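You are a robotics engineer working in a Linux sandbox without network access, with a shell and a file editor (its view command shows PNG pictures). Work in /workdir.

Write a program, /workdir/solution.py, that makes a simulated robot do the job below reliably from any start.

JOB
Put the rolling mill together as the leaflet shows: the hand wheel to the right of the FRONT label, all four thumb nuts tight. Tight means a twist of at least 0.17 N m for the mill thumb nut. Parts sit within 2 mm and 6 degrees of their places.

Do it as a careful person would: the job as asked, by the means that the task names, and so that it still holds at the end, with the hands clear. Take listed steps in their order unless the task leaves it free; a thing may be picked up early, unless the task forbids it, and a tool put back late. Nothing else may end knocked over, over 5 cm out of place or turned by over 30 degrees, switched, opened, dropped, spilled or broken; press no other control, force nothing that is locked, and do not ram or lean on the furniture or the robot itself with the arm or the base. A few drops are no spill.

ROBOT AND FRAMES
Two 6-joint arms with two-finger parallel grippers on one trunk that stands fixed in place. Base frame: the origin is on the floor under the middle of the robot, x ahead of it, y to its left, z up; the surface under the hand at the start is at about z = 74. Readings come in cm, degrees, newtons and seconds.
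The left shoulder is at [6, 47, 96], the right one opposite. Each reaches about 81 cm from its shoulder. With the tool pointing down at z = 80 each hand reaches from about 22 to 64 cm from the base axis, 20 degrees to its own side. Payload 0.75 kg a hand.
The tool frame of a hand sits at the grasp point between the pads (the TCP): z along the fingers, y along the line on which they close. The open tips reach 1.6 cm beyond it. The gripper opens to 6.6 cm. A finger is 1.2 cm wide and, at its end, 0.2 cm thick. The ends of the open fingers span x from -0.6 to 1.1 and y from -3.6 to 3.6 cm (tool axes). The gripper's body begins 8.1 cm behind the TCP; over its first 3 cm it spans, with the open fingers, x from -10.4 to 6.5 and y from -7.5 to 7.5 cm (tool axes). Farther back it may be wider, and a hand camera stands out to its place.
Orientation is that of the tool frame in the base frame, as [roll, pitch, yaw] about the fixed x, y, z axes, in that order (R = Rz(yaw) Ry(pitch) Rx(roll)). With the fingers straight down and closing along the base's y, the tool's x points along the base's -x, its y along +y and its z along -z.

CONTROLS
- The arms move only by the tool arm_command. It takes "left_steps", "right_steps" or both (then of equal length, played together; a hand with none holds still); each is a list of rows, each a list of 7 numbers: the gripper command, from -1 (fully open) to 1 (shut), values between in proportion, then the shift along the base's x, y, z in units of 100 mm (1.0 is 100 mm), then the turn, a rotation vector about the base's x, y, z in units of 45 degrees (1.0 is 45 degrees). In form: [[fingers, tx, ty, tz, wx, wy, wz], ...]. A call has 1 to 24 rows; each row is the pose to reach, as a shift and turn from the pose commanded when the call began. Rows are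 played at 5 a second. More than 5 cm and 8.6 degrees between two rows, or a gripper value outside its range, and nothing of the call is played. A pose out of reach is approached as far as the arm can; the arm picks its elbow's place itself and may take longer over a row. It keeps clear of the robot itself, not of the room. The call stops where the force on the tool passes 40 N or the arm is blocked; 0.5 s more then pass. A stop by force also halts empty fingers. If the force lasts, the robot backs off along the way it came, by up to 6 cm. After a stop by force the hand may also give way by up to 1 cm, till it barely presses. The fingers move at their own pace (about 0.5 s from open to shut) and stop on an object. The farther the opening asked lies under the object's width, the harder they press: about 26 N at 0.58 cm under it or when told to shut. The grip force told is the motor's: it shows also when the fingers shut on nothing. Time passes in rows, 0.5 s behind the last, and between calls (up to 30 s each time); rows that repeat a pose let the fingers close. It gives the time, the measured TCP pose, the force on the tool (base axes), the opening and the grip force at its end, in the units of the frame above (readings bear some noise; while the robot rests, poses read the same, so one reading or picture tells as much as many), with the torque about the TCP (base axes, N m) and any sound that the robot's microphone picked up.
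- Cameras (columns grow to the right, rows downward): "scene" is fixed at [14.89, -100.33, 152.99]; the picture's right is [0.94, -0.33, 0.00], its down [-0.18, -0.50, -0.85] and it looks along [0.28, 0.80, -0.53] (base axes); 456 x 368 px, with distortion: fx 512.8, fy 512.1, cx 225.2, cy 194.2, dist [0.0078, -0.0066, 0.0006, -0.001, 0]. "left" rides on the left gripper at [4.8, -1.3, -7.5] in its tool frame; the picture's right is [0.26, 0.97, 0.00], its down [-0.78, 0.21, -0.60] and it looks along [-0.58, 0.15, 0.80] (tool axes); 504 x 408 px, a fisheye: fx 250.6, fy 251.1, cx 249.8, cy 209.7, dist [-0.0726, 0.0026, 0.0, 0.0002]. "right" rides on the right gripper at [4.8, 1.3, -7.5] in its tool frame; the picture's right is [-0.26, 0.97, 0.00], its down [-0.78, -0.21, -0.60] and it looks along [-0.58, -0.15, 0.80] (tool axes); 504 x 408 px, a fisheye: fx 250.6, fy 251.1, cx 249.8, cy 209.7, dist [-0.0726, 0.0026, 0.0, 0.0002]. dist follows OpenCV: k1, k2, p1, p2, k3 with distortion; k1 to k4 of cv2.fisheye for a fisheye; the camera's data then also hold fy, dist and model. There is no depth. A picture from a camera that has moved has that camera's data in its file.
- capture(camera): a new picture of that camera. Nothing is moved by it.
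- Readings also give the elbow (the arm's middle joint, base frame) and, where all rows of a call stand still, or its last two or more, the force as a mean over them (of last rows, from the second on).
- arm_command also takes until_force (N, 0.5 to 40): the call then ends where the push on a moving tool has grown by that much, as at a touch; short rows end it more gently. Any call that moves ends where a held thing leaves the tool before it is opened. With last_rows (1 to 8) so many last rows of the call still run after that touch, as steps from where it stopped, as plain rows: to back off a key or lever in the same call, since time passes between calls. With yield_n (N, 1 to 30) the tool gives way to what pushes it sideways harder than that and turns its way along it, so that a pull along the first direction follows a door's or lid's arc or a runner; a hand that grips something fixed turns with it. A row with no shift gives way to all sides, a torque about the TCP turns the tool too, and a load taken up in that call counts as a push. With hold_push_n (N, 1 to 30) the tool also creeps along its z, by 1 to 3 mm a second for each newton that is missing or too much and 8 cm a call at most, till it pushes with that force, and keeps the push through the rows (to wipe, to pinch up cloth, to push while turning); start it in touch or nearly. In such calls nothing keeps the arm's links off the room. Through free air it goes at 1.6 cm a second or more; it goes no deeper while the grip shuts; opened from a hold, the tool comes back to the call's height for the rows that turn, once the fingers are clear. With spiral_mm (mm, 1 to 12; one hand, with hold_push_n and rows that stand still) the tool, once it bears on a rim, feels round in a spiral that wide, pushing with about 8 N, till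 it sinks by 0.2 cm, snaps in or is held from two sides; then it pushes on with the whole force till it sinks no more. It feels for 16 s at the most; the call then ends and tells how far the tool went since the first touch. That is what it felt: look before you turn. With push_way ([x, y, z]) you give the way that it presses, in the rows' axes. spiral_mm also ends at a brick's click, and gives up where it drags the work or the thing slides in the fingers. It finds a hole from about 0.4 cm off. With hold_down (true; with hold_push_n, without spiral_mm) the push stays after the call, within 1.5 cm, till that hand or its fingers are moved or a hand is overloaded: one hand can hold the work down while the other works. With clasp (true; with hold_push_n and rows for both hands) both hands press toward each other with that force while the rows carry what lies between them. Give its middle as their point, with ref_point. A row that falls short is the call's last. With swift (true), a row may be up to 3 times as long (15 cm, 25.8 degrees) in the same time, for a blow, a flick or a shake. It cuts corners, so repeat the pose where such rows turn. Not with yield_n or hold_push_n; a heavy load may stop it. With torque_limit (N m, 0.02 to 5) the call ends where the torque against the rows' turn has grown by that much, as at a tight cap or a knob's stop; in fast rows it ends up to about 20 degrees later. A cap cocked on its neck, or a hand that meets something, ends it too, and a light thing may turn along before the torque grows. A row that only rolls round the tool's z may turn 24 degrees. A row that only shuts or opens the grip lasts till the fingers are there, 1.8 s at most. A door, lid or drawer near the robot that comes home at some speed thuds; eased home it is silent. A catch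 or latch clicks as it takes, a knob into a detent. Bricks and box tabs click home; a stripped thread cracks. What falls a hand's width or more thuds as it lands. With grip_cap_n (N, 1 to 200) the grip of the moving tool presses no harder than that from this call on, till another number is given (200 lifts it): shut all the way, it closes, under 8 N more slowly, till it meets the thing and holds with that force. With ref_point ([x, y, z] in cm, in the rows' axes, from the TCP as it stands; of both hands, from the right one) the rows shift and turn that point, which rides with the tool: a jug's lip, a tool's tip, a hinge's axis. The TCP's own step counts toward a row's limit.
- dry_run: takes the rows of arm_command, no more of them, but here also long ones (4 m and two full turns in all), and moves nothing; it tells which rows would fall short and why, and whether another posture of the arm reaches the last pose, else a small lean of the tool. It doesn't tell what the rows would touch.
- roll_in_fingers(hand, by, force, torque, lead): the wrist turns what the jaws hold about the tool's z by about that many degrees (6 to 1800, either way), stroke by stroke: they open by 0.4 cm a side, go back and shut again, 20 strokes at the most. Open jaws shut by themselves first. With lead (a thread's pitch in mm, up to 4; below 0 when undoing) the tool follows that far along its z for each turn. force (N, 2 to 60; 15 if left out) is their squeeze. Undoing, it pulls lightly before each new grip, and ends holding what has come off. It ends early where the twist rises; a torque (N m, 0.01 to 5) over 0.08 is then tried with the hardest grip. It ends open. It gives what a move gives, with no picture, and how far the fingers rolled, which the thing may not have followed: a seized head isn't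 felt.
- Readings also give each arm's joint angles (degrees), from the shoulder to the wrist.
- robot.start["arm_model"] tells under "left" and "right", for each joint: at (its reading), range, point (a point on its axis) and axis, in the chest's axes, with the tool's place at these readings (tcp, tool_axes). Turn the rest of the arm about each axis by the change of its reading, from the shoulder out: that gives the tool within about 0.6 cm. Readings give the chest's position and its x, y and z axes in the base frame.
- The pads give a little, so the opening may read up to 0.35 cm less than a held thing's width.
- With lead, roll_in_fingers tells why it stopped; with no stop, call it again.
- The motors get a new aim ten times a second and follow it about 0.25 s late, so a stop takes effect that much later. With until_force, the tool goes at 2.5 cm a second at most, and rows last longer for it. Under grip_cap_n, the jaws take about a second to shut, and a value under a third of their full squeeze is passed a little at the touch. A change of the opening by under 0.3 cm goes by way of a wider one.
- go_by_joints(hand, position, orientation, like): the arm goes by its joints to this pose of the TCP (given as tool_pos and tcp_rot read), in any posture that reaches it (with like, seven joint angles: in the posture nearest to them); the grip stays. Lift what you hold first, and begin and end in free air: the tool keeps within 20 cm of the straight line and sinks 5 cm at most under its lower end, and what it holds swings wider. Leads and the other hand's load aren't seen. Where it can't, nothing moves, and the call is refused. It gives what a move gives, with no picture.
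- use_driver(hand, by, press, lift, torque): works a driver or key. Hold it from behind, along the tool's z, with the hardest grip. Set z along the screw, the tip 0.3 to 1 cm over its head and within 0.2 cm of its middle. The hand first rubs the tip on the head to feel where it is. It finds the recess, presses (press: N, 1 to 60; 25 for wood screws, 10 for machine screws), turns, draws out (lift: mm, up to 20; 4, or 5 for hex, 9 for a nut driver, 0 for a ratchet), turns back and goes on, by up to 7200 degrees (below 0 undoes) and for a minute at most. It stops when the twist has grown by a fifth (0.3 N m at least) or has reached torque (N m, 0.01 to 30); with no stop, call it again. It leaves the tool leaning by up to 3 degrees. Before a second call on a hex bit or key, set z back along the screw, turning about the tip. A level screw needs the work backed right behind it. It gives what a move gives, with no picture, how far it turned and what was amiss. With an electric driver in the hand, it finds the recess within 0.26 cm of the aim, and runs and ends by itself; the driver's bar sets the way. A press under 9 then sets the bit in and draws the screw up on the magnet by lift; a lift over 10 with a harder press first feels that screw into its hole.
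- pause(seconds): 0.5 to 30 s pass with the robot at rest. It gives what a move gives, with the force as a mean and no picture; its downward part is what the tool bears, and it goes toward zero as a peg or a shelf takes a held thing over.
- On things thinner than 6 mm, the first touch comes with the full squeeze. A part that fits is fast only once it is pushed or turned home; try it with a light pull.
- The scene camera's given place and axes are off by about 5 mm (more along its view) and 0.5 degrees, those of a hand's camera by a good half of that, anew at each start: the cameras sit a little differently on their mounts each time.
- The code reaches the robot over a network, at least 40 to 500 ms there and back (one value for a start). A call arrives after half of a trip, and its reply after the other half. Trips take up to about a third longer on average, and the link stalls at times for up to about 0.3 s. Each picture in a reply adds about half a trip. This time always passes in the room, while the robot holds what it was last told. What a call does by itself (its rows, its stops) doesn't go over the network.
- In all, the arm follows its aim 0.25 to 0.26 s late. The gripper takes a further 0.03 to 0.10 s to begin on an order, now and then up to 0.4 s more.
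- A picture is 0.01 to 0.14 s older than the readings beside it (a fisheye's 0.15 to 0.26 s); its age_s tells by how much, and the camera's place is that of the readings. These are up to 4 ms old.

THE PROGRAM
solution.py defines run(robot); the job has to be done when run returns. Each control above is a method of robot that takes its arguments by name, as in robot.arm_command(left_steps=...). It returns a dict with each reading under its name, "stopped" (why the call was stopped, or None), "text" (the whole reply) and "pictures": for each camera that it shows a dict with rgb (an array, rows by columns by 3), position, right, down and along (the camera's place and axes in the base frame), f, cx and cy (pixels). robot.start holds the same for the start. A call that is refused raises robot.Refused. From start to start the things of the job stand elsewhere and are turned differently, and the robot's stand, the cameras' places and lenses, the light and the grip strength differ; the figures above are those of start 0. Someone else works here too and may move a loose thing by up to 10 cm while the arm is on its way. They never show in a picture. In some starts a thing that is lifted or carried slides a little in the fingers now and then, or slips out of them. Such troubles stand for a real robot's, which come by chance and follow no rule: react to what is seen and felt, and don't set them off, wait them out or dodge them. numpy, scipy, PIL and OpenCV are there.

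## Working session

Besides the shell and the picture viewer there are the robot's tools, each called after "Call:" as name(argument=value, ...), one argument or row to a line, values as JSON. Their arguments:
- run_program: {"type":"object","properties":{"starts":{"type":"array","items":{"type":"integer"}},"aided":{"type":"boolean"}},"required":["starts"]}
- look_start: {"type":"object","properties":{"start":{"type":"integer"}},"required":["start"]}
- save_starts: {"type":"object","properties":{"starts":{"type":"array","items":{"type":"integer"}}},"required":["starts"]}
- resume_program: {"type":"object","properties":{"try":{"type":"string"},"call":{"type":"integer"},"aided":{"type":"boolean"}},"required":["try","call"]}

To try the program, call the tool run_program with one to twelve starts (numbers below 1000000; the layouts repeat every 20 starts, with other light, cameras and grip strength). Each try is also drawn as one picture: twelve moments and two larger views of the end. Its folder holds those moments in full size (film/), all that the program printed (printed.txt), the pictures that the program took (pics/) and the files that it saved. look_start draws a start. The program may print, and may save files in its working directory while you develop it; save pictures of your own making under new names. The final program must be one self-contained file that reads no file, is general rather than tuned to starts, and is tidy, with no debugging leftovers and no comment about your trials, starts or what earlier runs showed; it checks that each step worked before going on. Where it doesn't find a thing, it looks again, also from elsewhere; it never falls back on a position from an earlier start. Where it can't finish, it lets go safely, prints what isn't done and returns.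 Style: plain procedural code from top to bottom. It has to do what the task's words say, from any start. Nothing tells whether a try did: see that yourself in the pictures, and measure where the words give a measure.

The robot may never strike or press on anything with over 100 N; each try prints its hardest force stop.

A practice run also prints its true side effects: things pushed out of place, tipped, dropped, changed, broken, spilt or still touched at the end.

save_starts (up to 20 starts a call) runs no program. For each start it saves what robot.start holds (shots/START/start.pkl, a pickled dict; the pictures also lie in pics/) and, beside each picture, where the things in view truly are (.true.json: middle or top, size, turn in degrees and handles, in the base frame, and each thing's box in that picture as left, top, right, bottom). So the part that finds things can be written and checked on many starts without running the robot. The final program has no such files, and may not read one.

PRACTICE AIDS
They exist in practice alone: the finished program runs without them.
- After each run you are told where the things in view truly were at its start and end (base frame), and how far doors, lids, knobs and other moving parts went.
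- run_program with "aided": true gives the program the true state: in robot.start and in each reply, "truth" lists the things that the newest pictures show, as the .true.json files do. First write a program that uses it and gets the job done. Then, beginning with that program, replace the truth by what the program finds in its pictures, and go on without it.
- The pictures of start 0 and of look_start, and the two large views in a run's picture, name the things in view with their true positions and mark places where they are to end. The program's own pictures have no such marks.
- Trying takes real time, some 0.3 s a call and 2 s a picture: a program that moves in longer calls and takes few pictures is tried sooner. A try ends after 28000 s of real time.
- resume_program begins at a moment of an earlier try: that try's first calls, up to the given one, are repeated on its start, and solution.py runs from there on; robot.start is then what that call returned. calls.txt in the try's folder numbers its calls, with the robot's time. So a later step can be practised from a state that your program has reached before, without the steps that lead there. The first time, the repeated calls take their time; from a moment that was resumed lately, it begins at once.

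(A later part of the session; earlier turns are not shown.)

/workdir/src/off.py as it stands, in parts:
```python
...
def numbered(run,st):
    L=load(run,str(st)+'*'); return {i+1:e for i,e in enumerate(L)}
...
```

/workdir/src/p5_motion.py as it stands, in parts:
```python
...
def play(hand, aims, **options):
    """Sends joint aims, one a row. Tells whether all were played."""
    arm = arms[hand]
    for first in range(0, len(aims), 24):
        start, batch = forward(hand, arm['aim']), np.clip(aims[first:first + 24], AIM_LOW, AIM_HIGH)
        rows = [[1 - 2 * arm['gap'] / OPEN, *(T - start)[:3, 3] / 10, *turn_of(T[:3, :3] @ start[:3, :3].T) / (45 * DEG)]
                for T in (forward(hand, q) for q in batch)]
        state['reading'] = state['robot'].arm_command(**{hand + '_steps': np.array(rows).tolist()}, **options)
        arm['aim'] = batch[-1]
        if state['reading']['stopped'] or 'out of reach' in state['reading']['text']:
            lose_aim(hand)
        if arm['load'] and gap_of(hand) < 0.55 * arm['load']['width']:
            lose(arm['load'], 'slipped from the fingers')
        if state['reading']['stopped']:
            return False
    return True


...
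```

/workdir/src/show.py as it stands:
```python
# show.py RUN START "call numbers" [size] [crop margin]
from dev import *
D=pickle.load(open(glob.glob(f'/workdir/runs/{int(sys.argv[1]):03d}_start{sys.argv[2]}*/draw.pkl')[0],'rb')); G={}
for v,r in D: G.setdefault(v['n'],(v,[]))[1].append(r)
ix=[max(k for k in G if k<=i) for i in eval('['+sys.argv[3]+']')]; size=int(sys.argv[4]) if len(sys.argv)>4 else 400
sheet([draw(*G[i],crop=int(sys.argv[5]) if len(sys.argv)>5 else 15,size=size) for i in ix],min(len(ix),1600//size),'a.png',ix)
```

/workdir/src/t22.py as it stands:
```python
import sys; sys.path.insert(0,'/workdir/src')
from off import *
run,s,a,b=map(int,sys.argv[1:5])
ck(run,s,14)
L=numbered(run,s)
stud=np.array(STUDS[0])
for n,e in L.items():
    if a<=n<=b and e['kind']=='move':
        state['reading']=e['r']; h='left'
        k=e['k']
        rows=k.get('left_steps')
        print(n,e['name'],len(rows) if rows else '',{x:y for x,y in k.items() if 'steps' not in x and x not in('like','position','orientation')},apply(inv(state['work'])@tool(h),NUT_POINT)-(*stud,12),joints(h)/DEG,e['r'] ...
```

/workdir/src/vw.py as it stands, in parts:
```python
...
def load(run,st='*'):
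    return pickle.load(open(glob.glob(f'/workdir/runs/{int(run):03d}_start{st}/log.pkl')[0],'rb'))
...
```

```bash
cd /workdir/src && export OMP_NUM_THREADS=1 OPENBLAS_NUM_THREADS=1 && python t22.py 30 71 624 637 | cut -c1-170 | sed 's/arm_command//; s/  */ /g'; python t22.py 30 67 593 618 | cut -c1-170| sed 's/arm_command//; s/  */ /g'; cd ..; for s in 60 64 70; do grep twist runs/030_start$s/out.txt | sed 's/^\[\([0-9]*\) [0-9]*s\] *twist/\1/; s/  */ /g; s/\[ /[/; s/0\././g' | awk '{printf "%s|", $0} END {print ""}' | cut -c1-1700; done
```

```text
624 2 {} [ 0.04 -0.14 0.15] [ 50.66 48.81 46.32 -1.73 83.57 164.74] [4.1, -5.7, 2.1] 2.22
625 14 {'swift': True, 'torque_limit': 0.12} [ 0.06 -0.1 0.08] [ 50.57 48.72 46.61 -1.11 83.32 -164.3 ] [-6.1, 7.5, -0.7] 2.21
626 2 {} [ 0.02 -0.03 0.24] [ 50.56 48.76 46.23 -1.11 83.96 -165.02] [-7.8, 9.8, -1.9] 3.6
627 14 {'swift': True} [ 0.06 -0.09 0.18] [ 50.57 48.73 46.4 -1.62 83.58 164.25] [-1.0, 0.8, -0.1] 3.6
628 1 {} [ 0.07 -0.13 -0.26] [ 50.56 49.54 45.71 -1.54 83.91 164.62] [-9.4, 13.1, -0.9] 3.6
629 2 {} [ 0.07 -0.2 -0.25] [ 50.59 49.58 45.61 -1.51 83.87 164.65] [0.2, -0.4, 3.0] 2.22
630 14 {'swift': True, 'torque_limit': 0.12} [ 0.06 -0.13 -0.33] [ 50.5 49.45 46.02 -0.87 83.62 -164.8 ] [-8.8, 10.5, -0.5] 2.21
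631 2 {} [ 0.01 0.01 -0.32] [ 50.47 49.77 45.41 -0.91 84.55 -164.94] [-10.4, 11.9, -1.1] 3.6
632 14 {'swift': True} [ 0.18 0.08 -0.48] [ 50.22 49.63 45.97 -1.2 83.85 164.24] [4.1, -4.5, 1.3] 3.58
633 2 {} [ 0.04 -0.23 -0.15] [ 50.74 49.5 45.58 -1.81 83.91 164.83] [1.2, 0.2, -5.0] 3.58
634 1 {} [ 0.23 -0.28 -0.14] [ 50.74 49.63 45.31 -2.14 83.75 164.77] [8.7, -10.3, -0.2] 3.58
635 1 {} [-0.02 -0.16 0.05] [ 50.74 49.54 45.13 -1.79 84.65 165. ] [-4.7, 5.5, -1.8] 3.58
636 2 {} [ 0.03 -0.27 -0.05] [ 50.77 49.45 45.49 -1.78 83.96 165.05] [9.0, -11.1, 0.7] 0.0
637 2 {} [ 0.01 -0.24 -0.04] [ 50.74 49.47 45.43 -1.71 84.12 165.01] [2.5, -2.6, -1.2] 3.6
593 2 {} [-0.06 -0.06 -0.26] [ 46.89 51.4 42.18 0.59 86.67 -164.54] [-5.6, 5.6, 0.0] 3.59
594 14 {'swift': True} [-0.15 -0.01 -0.52] [ 46.93 51.42 42.63 0.08 86.38 164.12] [-3.4, 4.2, -0.9] 3.59
595 2 {} [ 0.07 -0.16 0.16] [ 46.88 51.47 41.25 0.03 87.19 164.98] [-4.3, 3.4, -4.2] 3.59
596 2 {} [ 0.16 -0.28 0.23] [ 46.9 51.42 41.2 0.03 86.87 165. ] [-2.2, 2.6, 1.2] 3.59
597 1 {} [ 0.1 -0.22 0.07] [ 46.89 51.6 41.17 0.05 87.04 164.99] [0.9, 0.1, 3.2] 3.59
598 1 {} [ 0.04 -0.11 -0.07] [ 46.87 51.74 41.17 0.04 87.31 164.77] [-4.7, 3.4, 2.1] 3.59
599 2 {} [-0.04 -0.05 -0.14] [ 46.86 52.01 40.79 0.13 87.86 164.75] [-11.6, 12.3, -0.3] 2.27
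600 14 {'swift': True, 'torque_limit': 0.12} [-0.02 -0.05 -0.24] [ 46.84 52.33 40.37 0.66 88.15 -163.99] [-11.5, 10.9, -0.6] 2.27
601 2 {} [ 0.05 -0.11 -0.26] [ 46.84 52.41 40.26 0.6 88. -164.28] [6.0, -7.4, 0.4] 3.56
602 14 {'swift': True} [-0.11 0.05 -0.53] [ 46.83 52.52 40.56 0.16 88.21 164.33] [7.1, -7.1, 3.1] 3.56
603 2 {} [-0.18 -0.11 -0.14] [ 46.84 52.42 40. 0.54 88.65 165.03] [-0.8, 1.0, -4.8] 3.56
604 3 {} [ 0.11 -0.12 0.16] [ 46.81 50.2 43.67 0.07 85.12 164.81] [14.6, -15.4, 0.3] 3.56
605 2 {} [-0.02 -0.19 -0.02] [ 46.85 50.23 43.96 0.36 84.88 164.92] [-4.1, 5.1, 1.4] 3.56
606 2 {} [-0.09 -0.07 0.1 ] [ 46.85 50.1 43.96 0.28 85.29 164.93] [-4.2, 4.8, -0.8] 3.56
607 2 {} [ 0.15 -0.24 -0.03] [ 46.82 50.15 44.13 0.17 84.32 164.91] [1.8, -2.3, 3.6] 3.56
608 2 {} [ 0.04 -0.28 -0.06] [ 46.9 50.17 44.15 0.24 84.4 164.88] [-9.9, 10.1, 0.9] 2.22
609 14 {'swift': True, 'torque_limit': 0.12} [ 0.17 -0.18 -0.18] [ 46.71 50.89 43. 0.83 85.36 -164.26] [8.3, -9.6, 8.3] 2.2
610 2 {} [ 0.22 -0.25 -0.2 ] [ 46.75 50.7 43.4 0.73 84.76 -164.52] [7.1, -8.4, 2.0] 3.61
611 14 {'swift': True} [ 0.65 2.4 -0.79] [ 44.93 50.94 44.14 -0.57 88.29 163.68] [4.4, 4.1, 11.5] 3.59
612 2 {} [ 0.64 2.39 -0.77] [ 44.97 50.76 44.43 -0.62 88.06 164.02] [0.9, 7.0, -0.8] 3.59
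613 1 {} [ 0.64 2.36 -0.76] [ 45. 50.57 44.77 -0.66 87.69 164.15] [6.6, 3.6, -2.2] 3.56
614 1 {} [ 0.65 2.34 -0.76] [ 45. 50.12 45.62 -0.63 86.89 164.55] [12.1, -1.4, -1.3] 3.56
615 2 {} [ 0.87 1.84 -0.71] [ 45.16 49.77 46.15 -0.58 85.07 165.11] [15.5, -4.1, -2.9] 3.52
616 1 {} [ 0.89 1.82 -0.69] [ 45.14 49.5 46.62 -0.5 84.57 164.89] [14.2, -0.5, -3.8] 3.5
617 2 {} [-0.36 0.37 -0.66] [ 46.63 49.3 46.95 0.66 83.62 164.75] [12.6, -7.4, -4.9] 0.0
618 2 {} [-0.57 -0.84 0.65] [ 47.46 48.12 46.73 0.98 82.31 164.95] [-0.6, 4.2, -5.6] 3.63
577 .12 2.21 29.5 329 [.02 -.01 -.06]|581 .12 2.21 28.5 329 [.07 -.02 .09]|586 .12 2.21 29.2 329 [-.05 .02 -.37]|591 .12 2.21 29.2 329 [-.1 .07 -.23]|597 .12 2.21 29.3 329 [-.03 .01 -.2 ]|606 .12 2.21 28.6 329 [.1 -.03 -.18]|610 .12 2.22 29.1 242 [-.13 -.06 -.23]|618 .28 2.22 28.5 13 [-.03 -. -.04]|625 .2 2.22 28.3 3 [-.03 -.03 -.09]|640 .12 2.26 29.1 329 [.07 .02 -.14]|644 .12 2.21 28.9 329 [-.03 .06 -.27]|649 .12 2.21 29.2 329 [.03 .04 .12]|654 .12 2.21 28.6 329 [.04 .03 -.06]|658 .12 2.21 28.9 329 [.06 .01 -.29]|663 .12 2.21 28.8 329 [.04 .01 .13]|669 .12 2.22 28.8 236 [.05 .14 -.2 ]|678 .28 2.22 29.3 7 [.02 .03 .04]|685 .2 2.27 28.9 39 [-.04 -.01 -.15]|689 .12 2.27 28.9 25 [.02 .02 -.13]|695 .28 2.22 28.9 6 [.03 -.02 -.09]|702 .2 2.26 29.2 39 [-.01 .02 .05]|706 .12 2.26 29.0 26 [. -.03 .06]|712 .28 2.22 28.8 9 [.03 -.04 -.09]|719 .2 2.26 28.8 39 [-.05 . .11]|723 .12 2.26 29.2 28 [.02 .05 .11]|730 .28 2.22 29.1 9 [.03 .03 -.06]|737 .2 2.24 28.9 39 [-.07 -.04 -. ]|741 .12 2.26 28.1 27 [.03 .05 -.01]|748 .28 2.22 29.0 11 [.02 -.12 -.03]|755 .2 2.24 29.6 2 [.02 -.07 .05]|767 .12 2.22 28.9 329 [-.04 .03 -.14]|772 .12 2.26 29.3 330 [.01 . .12]|777 .12 2.22 28.8 329 [.05 -.02 -.08]|783 .12 2.21 29.5 329 [-.03 -. -.23]|788 .12 2.21 29.5 329 [-.04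 .01 -.03]|792 .12 2.21 29.9 329 [.05 -.02 .13]|798 .12 2.26 28.6 264 [-.16 -.14 .02]|805 .28 2.29 29.3 49 [.11 .16 -.15]|809 .2 2.21 29.5 22 [.01 -.05 -.17]|822 .12 2.21 29.2 330 [-.01 .02 -.09]|826 .12 2.21 28.9 329 [-.05 .01 -.03]|830 .12 2.21 28.7 329 [-.05 .03 -.05]|834 .12 2.21 29.1 329 [-.06 .05 -.05]|838 .12 2.21 29.1 330 [-.07 .04 -.03]|844 .12 2.21 29.3 329 [.03 -.03 -.05]|848 .12 2.24 28.2 252 [-.11 -.03 -.01]|855 .28 2.22 
529 .12 2.29 3.7 329 [.17 .04 -.12]|534 .12 2.25 3.0 329 [.06 .09 -.11]|538 .12 2.21 29.6 329 [.07 .07 -.16]|543 .12 2.21 3.0 330 [.06 .07 -.12]|548 .12 2.21 29.4 329 [.09 .07 -.08]|554 .12 2.21 29.9 329 [.09 .06 -.17]|559 .12 2.23 29.6 236 [-.03 .24 -.12]|570 .28 2.23 29.7 5 [-.03 .01 -.13]|577 .2 2.27 3.2 39 [-.03 .2 -.01]|583 .12 2.27 3.0 25 [-.08 .13 -.07]|590 .28 2.23 3.0 7 [-.07 .06 -.08]|597 .2 2.21 3.0 34 [-.22 -.17 -. ]|609 .12 2.27 3.0 329 [-.03 .1 -.18]|614 .12 2.23 29.9 329 [-.02 .1 -.28]|618 .12 2.21 3.0 330 [-.02 .09 -.27]|622 .12 2.21 29.8 329 [.04 .08 -.17]|626 .12 2.21 3.3 329 [.04 .07 -.17]|630 .12 2.21 3.8 329 [-.04 .08 -.15]|634 .12 2.21 29.5 224 [-.06 .14 -.14]|642 .28 2.29 3.1 49 [-.12 .02 .02]|647 .2 2.21 3.1 29 [-.09 .05 .11]|659 .12 2.27 3.2 330 [. .06 -.09]|665 .12 2.21 29.7 329 [.03 .06 -.1 ]|670 .12 2.21 29.4 329 [.02 .08 -.2 ]|678 .12 2.21 3.1 329 [.09 .02 -.23]|682 .12 2.21 29.6 329 [.05 .05 -.27]|686 .12 2.21 29.7 330 [.1 .02 -.28]|694 .12 2.23 3.1 239 [-.02 .17 -.23]|701 .28 2.23 29.7 11 [-.05 .03 -.16]|708 .2 2.23 3.1 2 [-.05 .13 .03]|720 .12 2.21 3.0 329 [-.07 .05 -.17]|726 .12 2.21 3.1 329 [-.05 .06 . ]|731 .12 2.21 29.8 329 [-.03 .03 . ]|735 .12 2.21 3.0 329 [.06 -.02 .02]|739 .12 2.21 29.5 330 [.03 -.01 -.02]|743 .12 2.21 29.6 329 [.05 -. -.04]|747 .12 2.23 29.8 254 [-.01 .09 .01]|755 .28 2.23 3.5 23 [-.04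 .1 -.12]|762 .2 2.21 29.8 13 [-.05 .03 -.1 ]|
781 .12 2.22 21.9 329 [-.01 -.04 .05]|787 .12 2.22 22.2 329 [.1 -.05 -.07]|791 .12 2.22 21.9 329 [-.1 .05 -.2 ]|796 .12 2.22 21.8 329 [.02 -.01 -.01]|800 .12 2.22 22.1 329 [.08 -.04 .01]|807 .12 2.22 21.7 329 [.05 -.03 -. ]|812 .12 2.22 21.9 329 [.11 -.08 .06]|816 .12 2.29 21.5 257 [-.1 -.04 .04]|827 .28 2.18 22.0 49 [.43 .66 -.28]|831 .2 2.22 21.9 13 [-.06 -.08 -.25]|843 .12 2.29 21.9 329 [-.12 .07 .01]|849 .12 2.29 21.9 329 [.02 .04 -.08]|854 .12 2.22 21.5 330 [-.04 .05 -.01]|860 .12 2.22 22.0 329 [.03 . -.17]|864 .12 2.22 22.0 329 [.08 . -.19]|871 .12 2.22 21.8 329 [.05 .01 .03]|876 .12 2.26 22.0 297 [.01 .04 .11]|883 .28 2.29 22.3 49 [.02 .06 .06]|889 .2 2.29 22.0 40 [-.07 -.04 -.22]|895 .12 2.26 22.3 8 [-.02 .01 .06]|902 .28 2.29 22.0 49 [-.11 -.07 .14]|907 .2 2.22 22.1 18 [-.07 -.14 -.13]|922 .12 2.22 22.4 329 [.04 .03 -.25]|929 .12 2.22 22.0 329 [.08 . .04]|934 .12 2.22 21.6 329 [-.03 .06 -.31]|939 .12 2.22 21.7 329 [-.04 .07 -.15]|944 .12 2.22 21.8 329 [.02 .05 -.13]|948 .12 2.22 22.3 329 [.02 .03 -.22]|954 .12 2.29 22.3 329 [.06 .01 -.09]|958 .12 2.26 21.7 67 [-.02 -.06 -.01]|965 .28 2.22 22.1 50 [.01 .05 .09]|974 .2 2.22 21.8 7 [.02 .02 .15]|987 .12 2.22 22.4 329 [-.07 .01 -.22]|994 .12 2.22 22.2 329 [-.02 . -.36]|1000 .12 2.22 22.2 329 [-.08 .04 -.04]|1005 .12 2.22 22.1 330 [-.08 .01 -.13]|1011 .12 2.22 22.2 330 [-.11 .07 -.18]|1017 .12 2.22 22.2 329 [-.03 .01 -.02]|1021 .12 2.26 21.7 284 [-.06 .05 . ]|1030 .28 2.22 22.2 50 [-.22 -.15 -.03]|1034 .2 2.22 22.2 7 [-.05 .03 . ]|
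```

```bash
cd /workdir/src && export OMP_NUM_THREADS=1 OPENBLAS_NUM_THREADS=1 && cat > tr.py <<'E'
# tr.py RUN START from to name-part : true poses in the pictures' replies
import sys
from off import *
run,s,a,b=map(int,sys.argv[1:5]); last=None
for n,e in numbered(run,s).items():
    if a<=n<=b and e['kind']=='pic':
        x=[(t['centre'],t['yaw'],t['tilt']) for t in e['truth'] or () if sys.argv[5] in t['name']]
        if x!=last: print(n,e['h'],x)
        last=x
E
python tr.py 30 71 590 700 yoke; python tr.py 30 74 540 600 yoke;  python tr.py 30 67 560 630 yoke; python - <<'E'
import glob,pickle,numpy as np,re
out={}
for f in sorted(glob.glob('/workdir/runs/0[1-3]*/log.pkl')):
    s=int(f.split('start')[1].split('/')[0].split('_')[0])
    if s in out: continue
    try: L=pickle.load(open(f,'rb'))
    except Exception: continue
    for h in('left','right'):
        v=[e['r'][h+'_finger_force'] for e in L if isinstance(e,dict) and isinstance(e.get('r'),dict) and e['r'].get(h+'_finger_force',0)>14]
        if len(v)>3: out.setdefault(s,[]).append(round(float(np.median(v)),1))
print(out)
E
```

```text
592 left [([38.3, 7.7, 86.7], -87.0, 0)]
641 left [([39.7, 5.0, 86.7], -83.0, 0)]
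547 left [([40.5, 9.6, 86.7], -87.0, 0)]
587 left [([41.1, 8.9, 86.7], -91.0, 0)]
560 left [([40.7, 9.4, 86.7], -88.0, 0)]
623 left [([41.5, 8.2, 86.7], -93.0, 0)]
{19: [26.0], 39: [26.1], 59: [32.7], 20: [23.0, 23.0], 43: [32.9, 33.0], 44: [30.0, 30.1], 51: [33.0, 33.0], 60: [29.0, 29.0], 64: [30.0, 29.9], 67: [33.0, 32.9], 70: [22.0, 21.9], 71: [33.0, 33.0], 74: [33.0, 33.0]}
```

```bash
cd /workdir && ./lg 30 70 | grep -v SEATED | cut -c1-140; n=$(grep "CHECKPOINT 21" runs/030_start70/out.txt | sed 's/^\[\([0-9]*\).*/\1/'); ./lg 30 70 $n $((n+170)) | cut -c1-130 | sed 's/shove //' | head -110
```

```text
140 SHOVED [40.07 9.64 74.91 -.26 .21 2.53] [39.79 9.77 74.8 0. 0. -.46]
142 TROUBLE the bronze is not where it was
254 RETRY
270 RETRY
283 RETRY
295 RETRY
304 RETRY
316 RETRY
317 TROUBLE the wheel does not go in
358 RETRY
385 RETRY
402 RETRY
414 RETRY
425 RETRY
437 RETRY
438 TROUBLE the wheel does not go in
685 RETRY
1144 !! arm_command stopped in row 3 (left hand): the force on the tool passed its limit at 40 N (the readings are from after the stop); the
1150 SHOVED [47.09 5.06 74.94 -.63 -.08 -4.5] [53.73 2.66 74.8 0. 0. -.46]
1150 TROUBLE the mill did not slide far enough
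1163 !! arm_command stopped in row 1 (left hand): the force on the tool passed its limit at 40 N (the readings are from after the stop); the
1169 SHOVED [47.2 5.04 74.97 -.49 -.36 -4.66] [53.73 2.66 74.8 0. 0. -.46]
1169 TROUBLE the mill did not slide far enough
1187 !! arm_command stopped in row 2 (left hand): the force on the tool passed its limit at 40 N (the readings are from after the stop); the
1193 TROUBLE the mill is not where it was
1234 TROUBLE the frame was not found
1274 TROUBLE the frame was not found
1314 TROUBLE the frame was not found
1314 GAVE UP 22
1121 mill .47 604 [.03 -.02 .03 -.02 .1 -.02]
1121 SEATED handle .59 125 [.06 .03 .01] [-.05 .24 -.43] ([39.7, 10.8, 88.8], 90.0, 0)
1121 CHECKPOINT 21 cpu 58 clock 1619.4
1121 post -17.016616977735943 left [-4.52 4.2 5.31 0. 140. 0.] 40.0000000000683 [array([63., 26., 118., -70., 38., 121.]), array([
1124 mill .40 397 [-.15 -.12 -.17 -.43 .79 .25]
1129 [14.56 -7.72] .05 [7.07 -3.74 4.] [-12.4, 3.3, 3.6] 1.78
1130 [14.55 -7.71] .05 [9.3 -4.95 5.27] [-13.4, 1.9, -.1] 1.78
1131 [14.53 -7.72] .05 [11.58 -6.15 6.55] [-14.3, 1.4, -2.9] 1.78
1132 [14.51 -7.72] .05 [13.83 -7.4 7.84] [-22.7, 13.6, -3.0] 1.78
1133 [14.23 -7.71] .17 [16.06 -8.64 9.12] [-20.5, 8.5, -.9] 1.81
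1134 [13.47 -7.7] .52 [17.67 -10.06 10.17] [-22.4, 13.0, -6.8] 1.81
1135 [12.45 -7.56] .80 [17.96 -11.97 10.79] [-21.1, 20.7, -6.0] 1.81
1136 [11.38 -7.08] .90 [17.65 -13.56 11.13] [-17.7, 18.3, -6.8] 1.81
1137 [10.54 -6.46] 1.11 [17.64 -14. 11.26] [-20.3, 22.1, -5.6] 1.81
1138 [9.82 -5.92] 1.13 [18.47 -13.79 11.53] [-23.5, 24.2, -2.6] 1.81
1139 [8.95 -5.38] 1.16 [19.24 -13.54 11.76] [-24.3, 22.1, -5.7] 1.81
1140 [8.18 -4.79] 1.30 [19.87 -13.59 12.04] [-26.8, 26.3, -3.7] 1.81
1141 [7.06 -4.04] 1.31 [19.38 -12.36 11.49] [-20.8, 21.3, -6.4] 1.81
1142 [6.24 -3.51] 1.33 [19.63 -11.78 11.45] [-28.0, 26.0, .1] 1.85
1143 [5.37 -2.99] 1.30 [18.71 -10.82 10.8] [-24.2, 22.6, -4.1] 1.85
1144 !! arm_command stopped in row 3 (left hand): the force on the tool passed its limit at 40 N (the readings are from after the 
1150 mill .34 463 [-1.43 -.18 .07 -.33 -.35 -4.]
1150 mill .37 464 [-.42 -.11 .07 -.31 .26 -.04]
1150 SHOVED [47.09 5.06 74.94 -.63 -.08 -4.5] [53.73 2.66 74.8 0. 0. -.46]
1150 TROUBLE the mill did not slide far enough
1151 post -16.32584180053066 left [-5.15 4.2 4.73 166.3 0. 68.88] 45.0000000000573 [array([57., 36., 102., -77., 35., -64.]), arra
1155 mill .47 628 [-.03 -.04 0. .1 -.17 -.23]
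1159 [6.17 -2.7] .12 [7.33 -3.2 4.] [-17.6, 15.9, 2.4] 1.85
1160 [6.15 -2.69] .11 [9.52 -4.17 5.2] [-20.4, 14.9, 2.7] 1.89
1161 [6.13 -2.69] .11 [11.85 -5.2 6.47] [-23.7, 16.0, 1.8] 1.89
1162 [5.86 -2.69] .21 [14.17 -6.23 7.74] [-25.7, 19.0, .0] 1.89
1163 !! arm_command stopped in row 1 (left hand): the force on the tool passed its limit at 40 N (the readings are from after the 
1169 mill .52 750 [-1.1 -.27 .17 -.47 -.34 -4.21]
1169 mill .52 750 [0. -0. 0. -.01 -.02 -0.]
1169 SHOVED [47.2 5.04 74.97 -.49 -.36 -4.66] [53.73 2.66 74.8 0. 0. -.46]
1169 TROUBLE the mill did not slide far enough
1170 post -16.37336083760984 left [-5.15 4.2 4.73 166.3 0. 68.88] 45.0000000000573 [array([57., 36., 102., -77., 36., -64.]), arra
1173 mill .47 604 [-.07 -.05 .04 -.06 .09 .02]
1177 [6.02 -2.68] .22 [7.33 -3.2 4.] [-17.6, 16.1, 3.9] 1.85
1178 [5.99 -2.68] .22 [9.51 -4.27 5.21] [-23.3, 17.3, 3.1] 1.85
1179 [5.96 -2.67] .22 [11.62 -5.24 6.37] [-24.0, 16.3, 2.1] 1.89
1180 [5.81 -2.66] .27 [13.78 -6.21 7.56] [-25.1, 17.1, -.7] 1.92
1181 [5.39 -2.61] .45 [15.39 -7.13 8.48] [-24.7, 16.7, -1.8] 1.89
1182 [4.6 -2.56] .76 [16.81 -8.3 9.37] [-24.8, 17.1, -2.5] 1.89
1183 [3.79 -2.29] .82 [17.32 -9.74 9.93] [-22.9, 17.9, -1.9] 1.89
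1184 [2.91 -1.86] .83 [17.95 -10.44 10.38] [-25.1, 20.4, -4.7] 1.89
1185 [2.18 -1.52] .82 [18.59 -10.63 10.71] [-29.2, 23.5, -2.7] 1.89
1186 [1.48 -1.15] .84 [17.74 -10.04 10.19] [-25.1, 20.9, -3.8] 1.89
1187 !! arm_command stopped in row 2 (left hand): the force on the tool passed its limit at 40 N (the readings are from after the 
1193 mill .11 893 [-1.72 -1.57 -.29 -.05 .56 -.99]
1193 TROUBLE the mill is not where it was
1234 spot frame .16
1234 TROUBLE the frame was not found
1274 spot frame .23
1274 TROUBLE the frame was not found
```

```bash
cd /workdir && ./lg 30 70 225 296 | cut -c1-120; echo ...; ./lg 30 70 440 490 | cut -c1-120
```

```text
231 held .37 [-.15 .03 -.11 -.4 -10.64 -.07] 2.92
233 held .57 [-.01 -.01 -.1 -.15 -.84 .14] 2.92
233 mill .64 170 [.01 -.05 -.04 -.27 -.21 -.03]
233 line [.29 -.09 8.78] [.83 -.14 .29]
235 held .53 [-0. 0. .01 -.14 .01 -.03] 2.92
235 mill .66 187 [-.02 .02 0. -.12 -.01 .03]
235 line [.11 -.15 7.45] [.15 .13 -.08]
236 lower 6.90 [.03 .03 6.88] [2.2, -2.4, -.8] 2.92
241 line [.07 -.01 6.88]
242 lower 6.10 [-.11 .05 6.15] [.1, .0, -1.4] 2.92
243 lower 4.62 [-.12 .01 4.7] [-.2, -.9, -1.3] 2.92
244 lower 3.13 [-.16 .07 3.32] [-.1, -.4, .2] 2.92
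245 lower 1.65 [-.09 -.04 1.86] [.3, -1.4, .1] 2.92
246 held .56 [0. 0. .02 -.17 -.21 -.12] 2.92
246 mill .47 253 [-.04 .05 -.06 .22 -.02 .03]
246 line [-.05 -.08 1.9] [-.26 .26 -.13]
247 lower 1.60 [0. -.07 1.78] [2.4, -2.5, .0] 2.92
252 line [-.08 -.05 1.73]
253 lower .80 [.04 -.29 1.37] [-.1, -1.3, 6.0] 2.92
254 feel [-.01 -.21 1.3] [-1.7, 1.0, 6.5] 2.92
254 RETRY
256 held .52 [.01 -.01 -.04 -.03 1.48 .11] 2.92
256 mill .64 189 [.02 -.06 .12 -.17 .08 -.14]
256 line [.01 -.01 7.27] [-1.18 -.31 .03]
257 lower 6.90 [.09 .06 6.97] [-7.1, 9.8, -3.6] 2.92
258 line [.03 -.02 6.93]
259 lower 6.10 [-.01 .01 5.92] [.8, -1.4, .6] 2.92
260 lower 4.62 [-.09 .1 4.41] [1.4, -1.6, -.5] 2.92
261 lower 3.13 [-.06 .05 2.97] [1.6, .7, -1.1] 2.92
262 lower 1.65 [-.11 .11 1.5] [1.2, -1.5, -.6] 2.92
263 held .54 [0. .01 .01 -.36 -.05 -.17] 2.92
263 mill .47 252 [-.01 .06 -.09 .1 -.12 .18]
263 line [-.09 .06 1.59] [-.22 .66 -.14]
265 held .51 [-0. 0. -0. -.23 0. -.06] 2.92
265 mill .46 250 [.03 -.03 .14 -.06 -.07 -.09]
265 line [.09 .04 1.79] [-.09 .19 -.14]
266 lower 1.60 [.04 -0. 1.57] [.1, -.7, -.4] 2.92
266 line [.04 -0. 1.57]
267 lower .80 [.04 -.07 1.18] [-.2, .7, 5.7] 2.92
268 feel [-.13 -.12 1.04] [.6, -2.0, 1.0] 2.92
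269 lower .15 [-.07 -.17 1.04] [.5, -.3, 13.3] 2.92
270 feel [-.11 -.17 .86] [-1.7, .6, 7.1] 2.92
270 RETRY
272 held .42 [-.3 -.02 .16 1.33 -6.78 .54] 2.92
272 mill .60 180 [-0. 0. -.06 -.03 .15 -.19]
272 line [-.02 .22 7.37] [7.01 -1.66 .25]
273 lower 6.90 [-.16 .03 6.84] [8.4, -9.3, -6.8] 2.92
278 line [.07 -.01 6.91]
279 lower 6.10 [-.23 .12 6.05] [.2, -1.2, .6] 2.92
280 lower 4.62 [-.27 .14 4.48] [1.0, -1.2, .2] 2.92
281 lower 3.13 [-.09 -.06 3.26] [-7.2, 6.2, -.9] 2.92
282 lower 1.65 [.15 -.18 2.9] [-1.9, 2.5, 17.4] 2.92
283 feel [.11 -.18 2.77] [2.1, -1.4, 16.7] 2.92
283 RETRY
285 held .51 [.11 0. -.09 .76 -4.92 .1] 2.92
285 mill .51 184 [-.03 .06 .05 .16 -.06 .16]
285 line [.08 -.23 7.53] [4.93 -.95 -.01]
286 lower 6.90 [.02 .05 6.98] [8.4, -8.6, -6.7] 2.92
291 line [.03 -.01 7.04]
292 lower 6.10 [-.04 -.01 6.14] [.9, -.1, .3] 2.92
293 lower 4.62 [-.05 .15 4.59] [.4, -.6, -.7] 2.92
294 lower 3.13 [.05 .06 3.61] [-2.5, 2.5, 6.6] 2.92
295 feel [.03 .01 3.53] [-2.6, 4.2, 6.3] 2.89
295 RETRY
...
444 down [.07 -.27 .12 -.58 -.14 -.36]
446 plan wheel [55.31 23.67 77.84 -1.38 -3.91 -.45] cost .6 left seat lean 7 5 3.0 10
448 pick .47 [55.36 23.49 77.85 -1.17 -5.08 -.42] [.05 -.17 0. .21 -1.17 0.]
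454 held .51 [-.02 .03 -.03 -1.14 -.86 -.07] 2.92
456 held .48 [.01 .02 0. -.52 .05 -.19] 2.92
456 mill .68 168 [-.04 -.06 -.06 -0. -.06 .09]
456 line [-.24 -.11 8.52] [-.5 .52 -.07]
458 held .53 [0. 0. .01 -.44 .12 -.03] 2.92
458 mill .65 177 [.02 .04 -.05 .14 .07 -.01]
458 line [-.05 .08 7.52] [-.18 .28 .28]
459 lower 6.90 [-.02 .04 6.85] [-.3, 1.0, .1] 2.92
463 line [.04 .01 6.87]
464 lower 6.10 [.01 .09 6.16] [.5, -.9, -.5] 2.92
465 lower 4.62 [.04 .07 4.73] [.8, -.2, -.9] 2.92
466 lower 3.13 [.01 .11 3.19] [2.1, -.8, -.2] 2.92
467 lower 1.65 [.04 .09 1.77] [1.0, -.4, -.9] 2.92
468 held .56 [-0. .01 -0. -.91 -.33 .01] 2.92
468 mill .54 225 [-.01 .01 .03 -.03 -.07 -.05]
468 line [.06 .08 1.74] [.28 .97 .45]
469 lower 1.60 [-.03 .04 1.74] [7.3, -7.2, -8.7] 2.92
472 line [-.03 .01 1.64]
473 lower .80 [-.01 .08 .59] [-.6, .6, -.2] 2.92
474 lower .15 [.03 .03 .08] [-.6, 3.1, 1.5] 2.92
475 lower -.30 [.05 -.07 0.] [-.8, 2.3, 4.2] 2.92
476 held .51 [0. .01 0. -.09 .5 .06] 2.92
476 mill .46 212 [-.02 -.02 .04 .03 .04 -.12]
476 home [.06 -.05 -.05]
480 mill .56 248 [.03 -.03 -.03 -.06 .1 .05]
480 SEATED wheel .47 197 [.02 -.07 -.13] [-1.41 -3.27 -.2] ([39.7, 9.7, 79.8], -89.0, 15)
480 CHECKPOINT 4 cpu 36 clock 663.8
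480 plan double [48.84 33.54 76. -19.26 10.65 120.37] cost 1.3 left seat lean 13 5 2.45 3
483 pick .54 [48.82 33.57 76.05 -20.42 11.26 122.88] [.02 0. .06 -.44 .91 2.6]
488 held .55 [0. .01 -.04 -.46 -.08 -.48] 2.44
490 held .54 [-.01 -0. .06 -.41 .04 .35] 2.44
490 mill .53 226 [-.07 .12 -.12 .21 .25 .03]
490 line [-.05 -.14 6.92] [.51 -.29 -.76]
```

```bash
cd /workdir && ./lg 30 70 140 226 | grep -E "SEATED|plan|TROUBLE|below|find" | cut -c1-150; ./lg 30 70 296 440 | grep -E "lower (\.80|\.15|-)|feel|RETRY|TROUB|plan" | cut -c1-90; cd src; export OMP_NUM_THREADS=1; python tr.py 30 70 200 490 bronze; python tr.py 30 70 240 275 wheel; python show.py 30 70 "246,265,468" 
```

```text
140 plan bronze [35.95 26.53 75.61 .69 1.08 93.75] cost 1.6 left seat lean 1 0 2.45 3
142 TROUBLE the bronze is not where it was
148 below bronze .05 [35.91 25.13 75.02 -8.67 -8.03 89.13]
148 find bronze False .49 [38.45 19.88 75.59 -1.24 -1.14 91.85]
148 plan bronze [38.45 19.88 75.61 -1.24 -1.14 91.85] cost 7.6 left [37.45 22.79 75.58 0. 0. 30.] lean 15 15 2.45 8
161 plan bronze [37.42 22.73 75.58 0. 0. 30.] cost 1.6 left seat lean 0 0 2.45 3
195 SEATED bronze .51 65 [-.05 .02 -.05] [.31 .51 -.08] ([40.5, 5.8, 79.0], -87.0, 0)
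195 plan bronze [59.61 34.09 75.21 -11.34 7.74 70.31] cost 2.0 left seat lean 18 5 2.45 3
221 SEATED bronze .45 48 [.01 -.02 -.04] [.36 .56 -.42] ([40.2, 14.1, 79.0], 92.0, 0)
221 plan wheel [55.27 23.71 77.54 -1.39 -2.36 -.74] cost .6 left seat lean 7 5 3.0 10
304 feel [-.01 -.01 3.56] [-2.5, 1.9, 4.9] 2.89
304 RETRY
316 feel [-.09 .02 3.54] [-5.5, 4.7, 7.3] 2.89
316 RETRY
317 TROUBLE the wheel does not go in
324 plan wheel [55.14 23.81 77.73 -1.66 -3.32 -.46] cost .6 left seat lean 7 6 3.0 10
355 lower .80 [.13 -.16 1.32] [-.8, .3, 2.3] 2.92
356 feel [-.16 -.04 .99] [-1.9, .4, 1.9] 2.92
357 lower .15 [-.09 -.08 .97] [-5.0, 3.0, 11.1] 2.92
358 feel [-.08 -.11 .8] [5.4, -6.2, 7.8] 2.92
358 RETRY
384 lower .80 [.15 -.2 1.98] [-2.0, 3.5, 31.7] 2.92
385 feel [0. -.24 1.78] [2.7, -5.0, 20.3] 2.92
385 RETRY
402 feel [-.18 -.27 3.49] [2.5, -7.7, 8.1] 2.92
402 RETRY
414 feel [-.1 -.28 3.6] [1.3, -3.6, 12.6] 2.92
414 RETRY
425 feel [-.16 -.38 3.79] [1.2, -5.0, 11.1] 2.92
425 RETRY
437 feel [-.1 -.42 3.98] [-2.3, -1.3, 14.6] 2.92
437 RETRY
438 TROUBLE the wheel does not go in
203 left [([59.7, 34.4, 78.1], 161.0, 15), ([40.5, 5.8, 79.0], -87.0, 0)]
205 left [([40.0, 14.0, 87.9], 92.0, 1), ([40.5, 5.8, 79.0], -87.0, 0)]
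207 left [([40.0, 14.2, 86.6], 92.0, 1), ([40.5, 5.8, 79.0], -87.0, 0)]
217 left [([40.2, 14.1, 79.0], 92.0, 0), ([40.5, 5.8, 79.0], -87.0, 0)]
272 left [([40.2, 14.2, 79.0], 92.0, 0), ([40.5, 5.8, 79.0], -87.0, 0)]
285 left [([40.1, 14.2, 79.0], 92.0, 0), ([40.5, 5.8, 79.0], -87.0, 0)]
297 left [([40.1, 14.2, 79.0], 93.0, 0), ([40.5, 5.8, 79.0], -87.0, 0)]
306 left [([40.1, 14.3, 79.0], 93.0, 0), ([40.5, 5.9, 79.0], -87.0, 0)]
374 left [([40.0, 14.4, 79.0], 93.0, 0), ([40.4, 6.0, 79.0], -87.0, 0)]
376 left [([39.8, 14.6, 79.0], 92.0, 0), ([40.1, 6.2, 79.0], -88.0, 0)]
387 left [([39.6, 14.9, 79.0], 91.0, 0), ([39.7, 6.5, 79.0], -89.0, 0)]
427 left [([39.6, 14.9, 79.0], 90.0, 0), ([39.6, 6.5, 79.0], -89.0, 0)]
476 left [([39.6, 14.9, 79.0], 90.0, 0), ([39.7, 6.5, 79.0], -89.0, 0)]
246 left [([40.3, 8.9, 81.6], -87.0, 12)]
256 left [([40.4, 9.0, 87.1], -87.0, 13)]
263 left [([40.3, 9.0, 81.3], -87.0, 12)]
265 left [([40.5, 9.0, 81.6], -87.0, 13)]
272 left [([40.3, 9.1, 87.2], -87.0, 17)]
```

View /workdir/v/a.png

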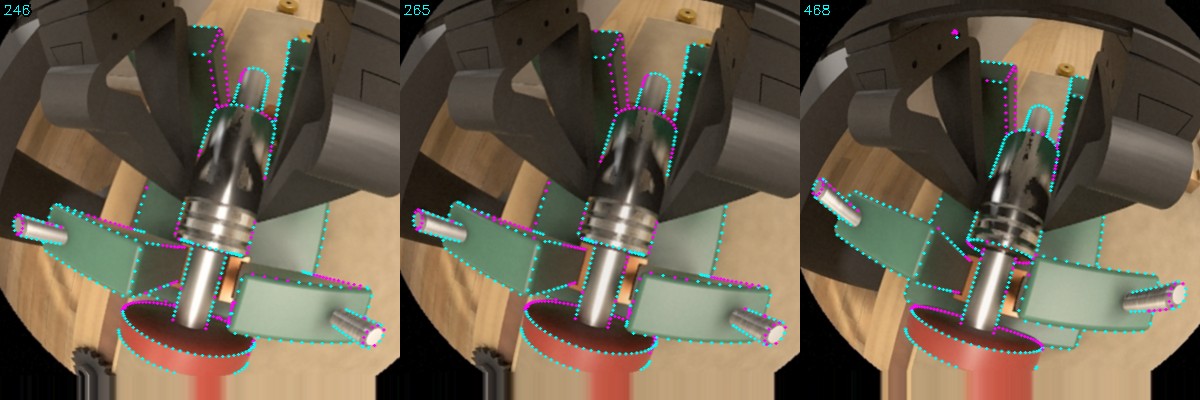

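```bash
cd /workdir && for s in 60 64 71 74 67; do echo "== $s"; ./lg 30 $s | grep -v SEATED | cut -c1-100 | head -8; done; n=$(grep "TROUBLE the cap slipped" runs/030_start67/out.txt | head -1 | sed 's/^\[\([0-9]*\).*/\1/'); ./lg 30 67 $((n-12)) $((n+75)) | cut -c1-130
```

```text
== 60
143 SHOVED [39.63 9.42 74.93 -.07 .23 2.02] [39.78 9.56 74.8 0. 0. -.34]
420 RETRY
429 RETRY
437 RETRY
446 RETRY
456 RETRY
921 RETRY
996 !! arm_command stopped in row 2 (left hand): the force on the tool passed its limit at 40 N (the
== 64
121 SHOVED [40.95 11.74 74.81 -.15 .53 1.35] [41.15 11.72 74.8 0. 0. -.32]
244 TROUBLE the double slipped from the fingers
816 TROUBLE the handle is not where it was
897 SHOVED [48.52 8.08 74.89 -.28 -.18 -3.55] [49.13 7.68 74.8 0. 0. -.32]
== 71
161 SHOVED [37.54 7.08 74.86 -.38 .78 2.2] [37.5 7.56 74.8 0. 0. -.29]
258 RETRY
277 RETRY
637 TROUBLE the nut was missed
691 TROUBLE a nut was not found
745 TROUBLE a nut was not found
799 TROUBLE a nut was not found
854 TROUBLE a nut was not found
== 74
142 SHOVED [40.61 9.48 74.77 -.09 .26 2.21] [40.31 9.82 74.8 0. 0. -.28]
285 RETRY
493 TROUBLE the nut is not where it was
583 TROUBLE the nut was missed
595 !! arm_command stopped in row 5 (left hand): the held thing left the tool; the commanded pose is
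595 TROUBLE the nut slipped from the fingers
609 !! arm_command stopped in row 5 (left hand): the held thing left the tool; the commanded pose is
609 TROUBLE the nut slipped from the fingers
== 67
141 SHOVED [40.92 9.59 74.78 .11 .41 2.24] [40.38 10.06 74.8 0. 0. .21]
382 !! arm_command stopped in row 8 (left hand): the held thing left the tool; the commanded pose is
382 TROUBLE the cap slipped from the fingers
414 TROUBLE the cap is not seen on its seat
618 TROUBLE the nut was missed
633 !! arm_command stopped in row 5 (left hand): the held thing left the tool; the commanded pose is
633 TROUBLE the nut slipped from the fingers
646 !! arm_command stopped in row 4 (left hand): the held thing left the tool; the commanded pose is
373 mill .62 245 [-.02 .03 -.01 .24 .05 .05]
373 SEATED cap .46 60 [.01 -.02 0.] [-.29 .43 .08] ([40.9, 5.1, 84.1], 92.0, 0)
373 CHECKPOINT 8 cpu 31 clock 534.0
373 plan cap [64.06 39.1 75.24 .32 -2.26 116.95] cost 1.9 left seat lean 2 0 2.45 3
375 pick .65 [63.94 39.05 75.07 .48 -.88 116.18] [.01 .13 -.17 1.04 .5 -.78]
381 held .49 [-.09 .01 -.14 .25 -.71 .03] 2.4
382 !! arm_command stopped in row 8 (left hand): the held thing left the tool; the commanded pose is now the measured one []
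382 TROUBLE the cap slipped from the fingers
389 below cap .66 [62.19 38.6 75.26 -.29 -.37 118.33]
389 plan cap [62.19 38.6 75.26 -.29 -.37 118.33] cost 1.9 left seat lean 0 0 2.45 3
391 pick .68 [62.14 38.59 75.24 -.16 -.46 118.48] [.02 .04 -.01 -0. -.13 .15]
397 held .50 [.01 .01 .02 .42 -.03 .12] 2.4
399 held .52 [.02 -.01 -.01 .11 -.82 -.02] 2.4
399 mill .58 220 [.05 -.06 .01 -.28 -.14 -.04]
399 line [-.2 -.2 4.38] [-.19 -.74 -.28]
401 held .50 [.01 -0. -.01 -.39 .18 -.27] 2.4
401 mill .59 218 [.02 -0. .01 -.03 0. -.07]
401 line [-.01 -.08 3.29] [.41 -.05 .47]
402 lower 2.70 [-.04 -.03 2.61] [1.9, -2.8, 1.3] 2.4
403 line [-.03 -.02 2.58]
404 lower 1.90 [.1 -.06 2.37] [2.3, -2.0, 10.0] 2.4
405 feel [-.11 .09 1.85] [.8, -1.6, .0] 2.4
406 lower 1.65 [-.02 0. 1.84] [1.3, -1.0, -.5] 2.4
407 lower .80 [-.02 .02 .78] [1.0, -.5, 3.4] 2.4
408 lower .15 [-.03 .04 .16] [.6, -.5, 2.6] 2.4
409 lower -.30 [-0. .01 .04] [3.5, -1.9, 11.9] 2.4
410 held .51 [-.01 -0. -.02 -.04 .83 -.05] 2.4
410 mill .60 185 [-.01 .02 .02 -.07 .14 .05]
410 home [-.01 -.03 .04]
414 mill .58 248 [-.02 -0. .03 .04 -.16 -.02]
414 SEATED cap .49 64 [-.29 -.23 1.] [-.48 -2.01 -.7] ([40.5, 13.5, 84.1], -88.0, 0)
414 TROUBLE the cap is not seen on its seat
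420 below cap .5 [40.78 13.6 84.11 -1.51 4.73 -177.38]
420 CHECKPOINT 9 cpu 35 clock 607.4
420 plan yoke [64.81 -24.07 76.42 8.78 .45 -1.95] cost 25.9 right [42.17 -6.93 76.15 0. 0. 60.] lean 17 15 .7 6
420 plan nut [41.8 -11.31 75.59 -.89 -7.59 1.78] cost 7.9 right [37.37 -15.95 75.5 0. 0. 60.] lean 8 0 2.35 36
424 pick .49 [41.61 -11.27 75.49 -.66 -4.49 .38] [-.19 .05 -.07 .18 3.11 -1.39]
430 held .62 [.06 -.02 -.08 -.24 .5 .01] 2.27
433 down [.17 .05 .13 0. .01 .42]
435 plan yoke [64.81 -24.07 76.42 8.78 .45 -1.95] cost 21.9 right [42.17 -6.93 76.15 0. 0. 60.] lean 17 15 .7 6
437 pick .62 [64.74 -24.04 76.85 9.11 .42 -2.45] [-.07 .08 .41 .33 -.06 -.49]
443 held .56 [.01 -.01 .01 .06 .37 .12] .75
446 down [.19 -.09 .2 -.06 -.02 -.29]
448 plan yoke [42.35 -6.81 76.15 0. 0. 60.] cost 6.1 left seat lean 15 15 3.0 2
452 pick .71 [42.44 -6.59 76.26 -.1 .44 59.86] [.24 .03 .11 .13 .41 -.14]
```

```bash
cd /workdir && F='plan|lower|feel|RETRY|SEATED|home'; ./lg 30 60 395 475 | grep -E "$F|held" | cut -c1-110 | awk '!/held/ || NR<8'; ./lg 30 60 915 935 | grep -E "$F" | cut -c1-110;  ./lg 30 71 235 295 | grep -E "$F" | cut -c1-110
```

```text
395 feel [.05 .09 -0.] [-2.3, 5.0, 4.9] 2.45
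396 held .32 [-.05 -.02 -.02 .37 -1.42 -.21] 2.45
396 home [.11 .06 .04]
400 SEATED cap .65 92 [.08 .07 .03] [1.4 -2.88 -.06] ([39.7, 14.1, 84.1], -88.0, 0)
400 plan yoke [65.13 -19. 76.43 8.65 8.34 79.47] cost 5.7 right seat lean 24 35 3.0 2
410 held .55 [-.01 -0. .02 .01 -.1 .06] 2.98
412 held .52 [-0. 0. .01 .08 -.09 -.04] 2.98
415 lower 2.50 [-.01 -.06 2.32] [2.9, 4.8, -2.0] 2.98
419 lower 1.70 [.09 .07 2.3] [8.9, 9.7, 3.6] 2.98
420 feel [-.05 -.07 2.03] [-.1, -1.0, -3.5] 2.98
420 RETRY
423 lower 2.50 [.02 .07 2.] [13.1, 18.2, -6.4] 2.98
427 lower 1.70 [-.08 -.1 1.77] [-2.0, -1.9, -3.6] 2.98
428 lower .15 [.05 .06 1.18] [2.0, 2.8, .5] 2.98
429 feel [-.1 -.15 .58] [.2, 2.4, -3.4] 2.98
429 RETRY
432 lower 2.50 [-.08 -.14 2.27] [7.4, 11.3, -2.8] 2.98
436 lower 1.70 [-.04 .11 2.48] [-5.5, -7.4, -4.8] 2.98
437 feel [.2 .1 2.64] [-4.6, -5.8, -3.8] 2.98
437 RETRY
440 lower 2.50 [-.05 .07 2.91] [5.4, 6.5, -1.4] 2.98
445 lower 1.70 [.08 .16 2.35] [3.7, 2.3, 3.0] 2.98
446 feel [-.07 .11 2.25] [9.5, 10.9, 2.9] 2.98
446 RETRY
449 lower 2.50 [-.06 -.01 2.23] [10.6, 14.1, -6.8] 2.98
455 lower 1.70 [-0. .09 2.29] [-8.3, -10.3, -2.9] 2.98
456 feel [.23 .13 2.26] [-5.5, -8.2, -3.5] 2.98
456 RETRY
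459 lower 2.50 [-.02 -.06 2.54] [13.4, 17.4, -6.3] 2.98
465 lower 1.70 [.07 .07 2.31] [.8, .1, 2.1] 2.98
466 feel [-.04 -.18 1.55] [-4.0, -5.5, -2.6] 2.98
467 lower .15 [.1 -.05 .35] [2.5, 4.2, -1.3] 2.98
468 lower -.30 [.13 -.04 .17] [3.0, 2.8, 2.5] 2.98
469 feel [.06 -.03 .09] [5.2, 5.8, .0] 2.98
470 home [.05 .03 .15]
474 SEATED yoke .52 340 [.02 .05 .18] [-.67 .12 -.38] ([39.9, 9.9, 86.7], -89.0, 0)
474 plan nut [39.68 -8.94 75.56 -1. -4.76 -.07] cost 1.6 left seat lean 18 15 2.35 2
920 lower 1.25 [.01 .13 1.89] [-8.1, -12.4, -1.4] 1.87
921 feel [.25 .1 1.61] [-7.8, -15.7, -3.3] 1.87
921 RETRY
924 lower 2.05 [-.11 .08 2.16] [10.5, 21.1, -.9] 1.87
930 lower 1.25 [.07 .05 1.49] [3.2, 4.6, 2.8] 1.87
931 lower .15 [.16 -.01 .51] [2.7, 2.5, 2.9] 1.87
932 feel [.16 -.05 -.17] [2.8, 2.5, -1.1] 1.87
933 lower -.30 [.16 -.02 .03] [-9.1, -18.9, -1.9] 1.87
934 home [.02 .05 .23]
248 lower 6.90 [.02 -.02 6.85] [9.7, -10.3, -6.5] 2.91
249 lower 6.10 [-.01 .05 6.18] [-.3, 1.2, -1.0] 2.91
250 lower 4.62 [.06 -.02 4.79] [.8, -.4, -1.1] 2.91
251 lower 3.13 [.08 -0. 3.29] [.0, -.5, -.6] 2.91
252 lower 1.65 [.06 .05 1.71] [.4, -.1, -.4] 2.91
254 lower 1.60 [-.02 -.03 1.59] [9.4, -10.9, -7.9] 2.91
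257 lower .80 [.08 -.16 1.26] [-7.0, 9.2, 2.2] 2.91
258 feel [.09 -.25 1.24] [-2.1, 1.9, .7] 2.91
258 RETRY
261 lower 6.90 [.1 -.24 7.34] [-1.0, 1.6, -1.1] 2.91
267 lower 6.10 [-.04 .1 6.04] [.6, .0, -1.1] 2.91
268 lower 4.62 [-.08 .19 4.53] [.7, -.1, -1.4] 2.91
269 lower 3.13 [-.06 .14 3.] [.5, .2, -1.2] 2.91
270 lower 1.65 [-.06 .17 1.52] [1.0, -.7, -.5] 2.91
274 lower 1.60 [.01 .08 1.66] [9.0, -10.8, -9.0] 2.91
276 lower .80 [.01 -.2 1.26] [-6.5, 8.6, .9] 2.91
277 feel [-.03 -.36 1.2] [-2.4, 1.5, 1.7] 2.91
277 RETRY
280 lower 6.90 [.08 .1 7.09] [.3, -.2, -.4] 2.91
286 lower 6.10 [.05 -.04 6.02] [-.8, 2.0, -.5] 2.91
287 lower 4.62 [.03 -.05 4.58] [1.1, -.3, -.5] 2.91
288 lower 3.13 [.04 -.08 3.17] [-.1, -.6, -.3] 2.91
289 lower 1.65 [.03 -.04 1.59] [1.1, .3, .8] 2.91
291 lower 1.60 [.13 -0. 1.61] [7.6, -10.2, -8.5] 2.91
```

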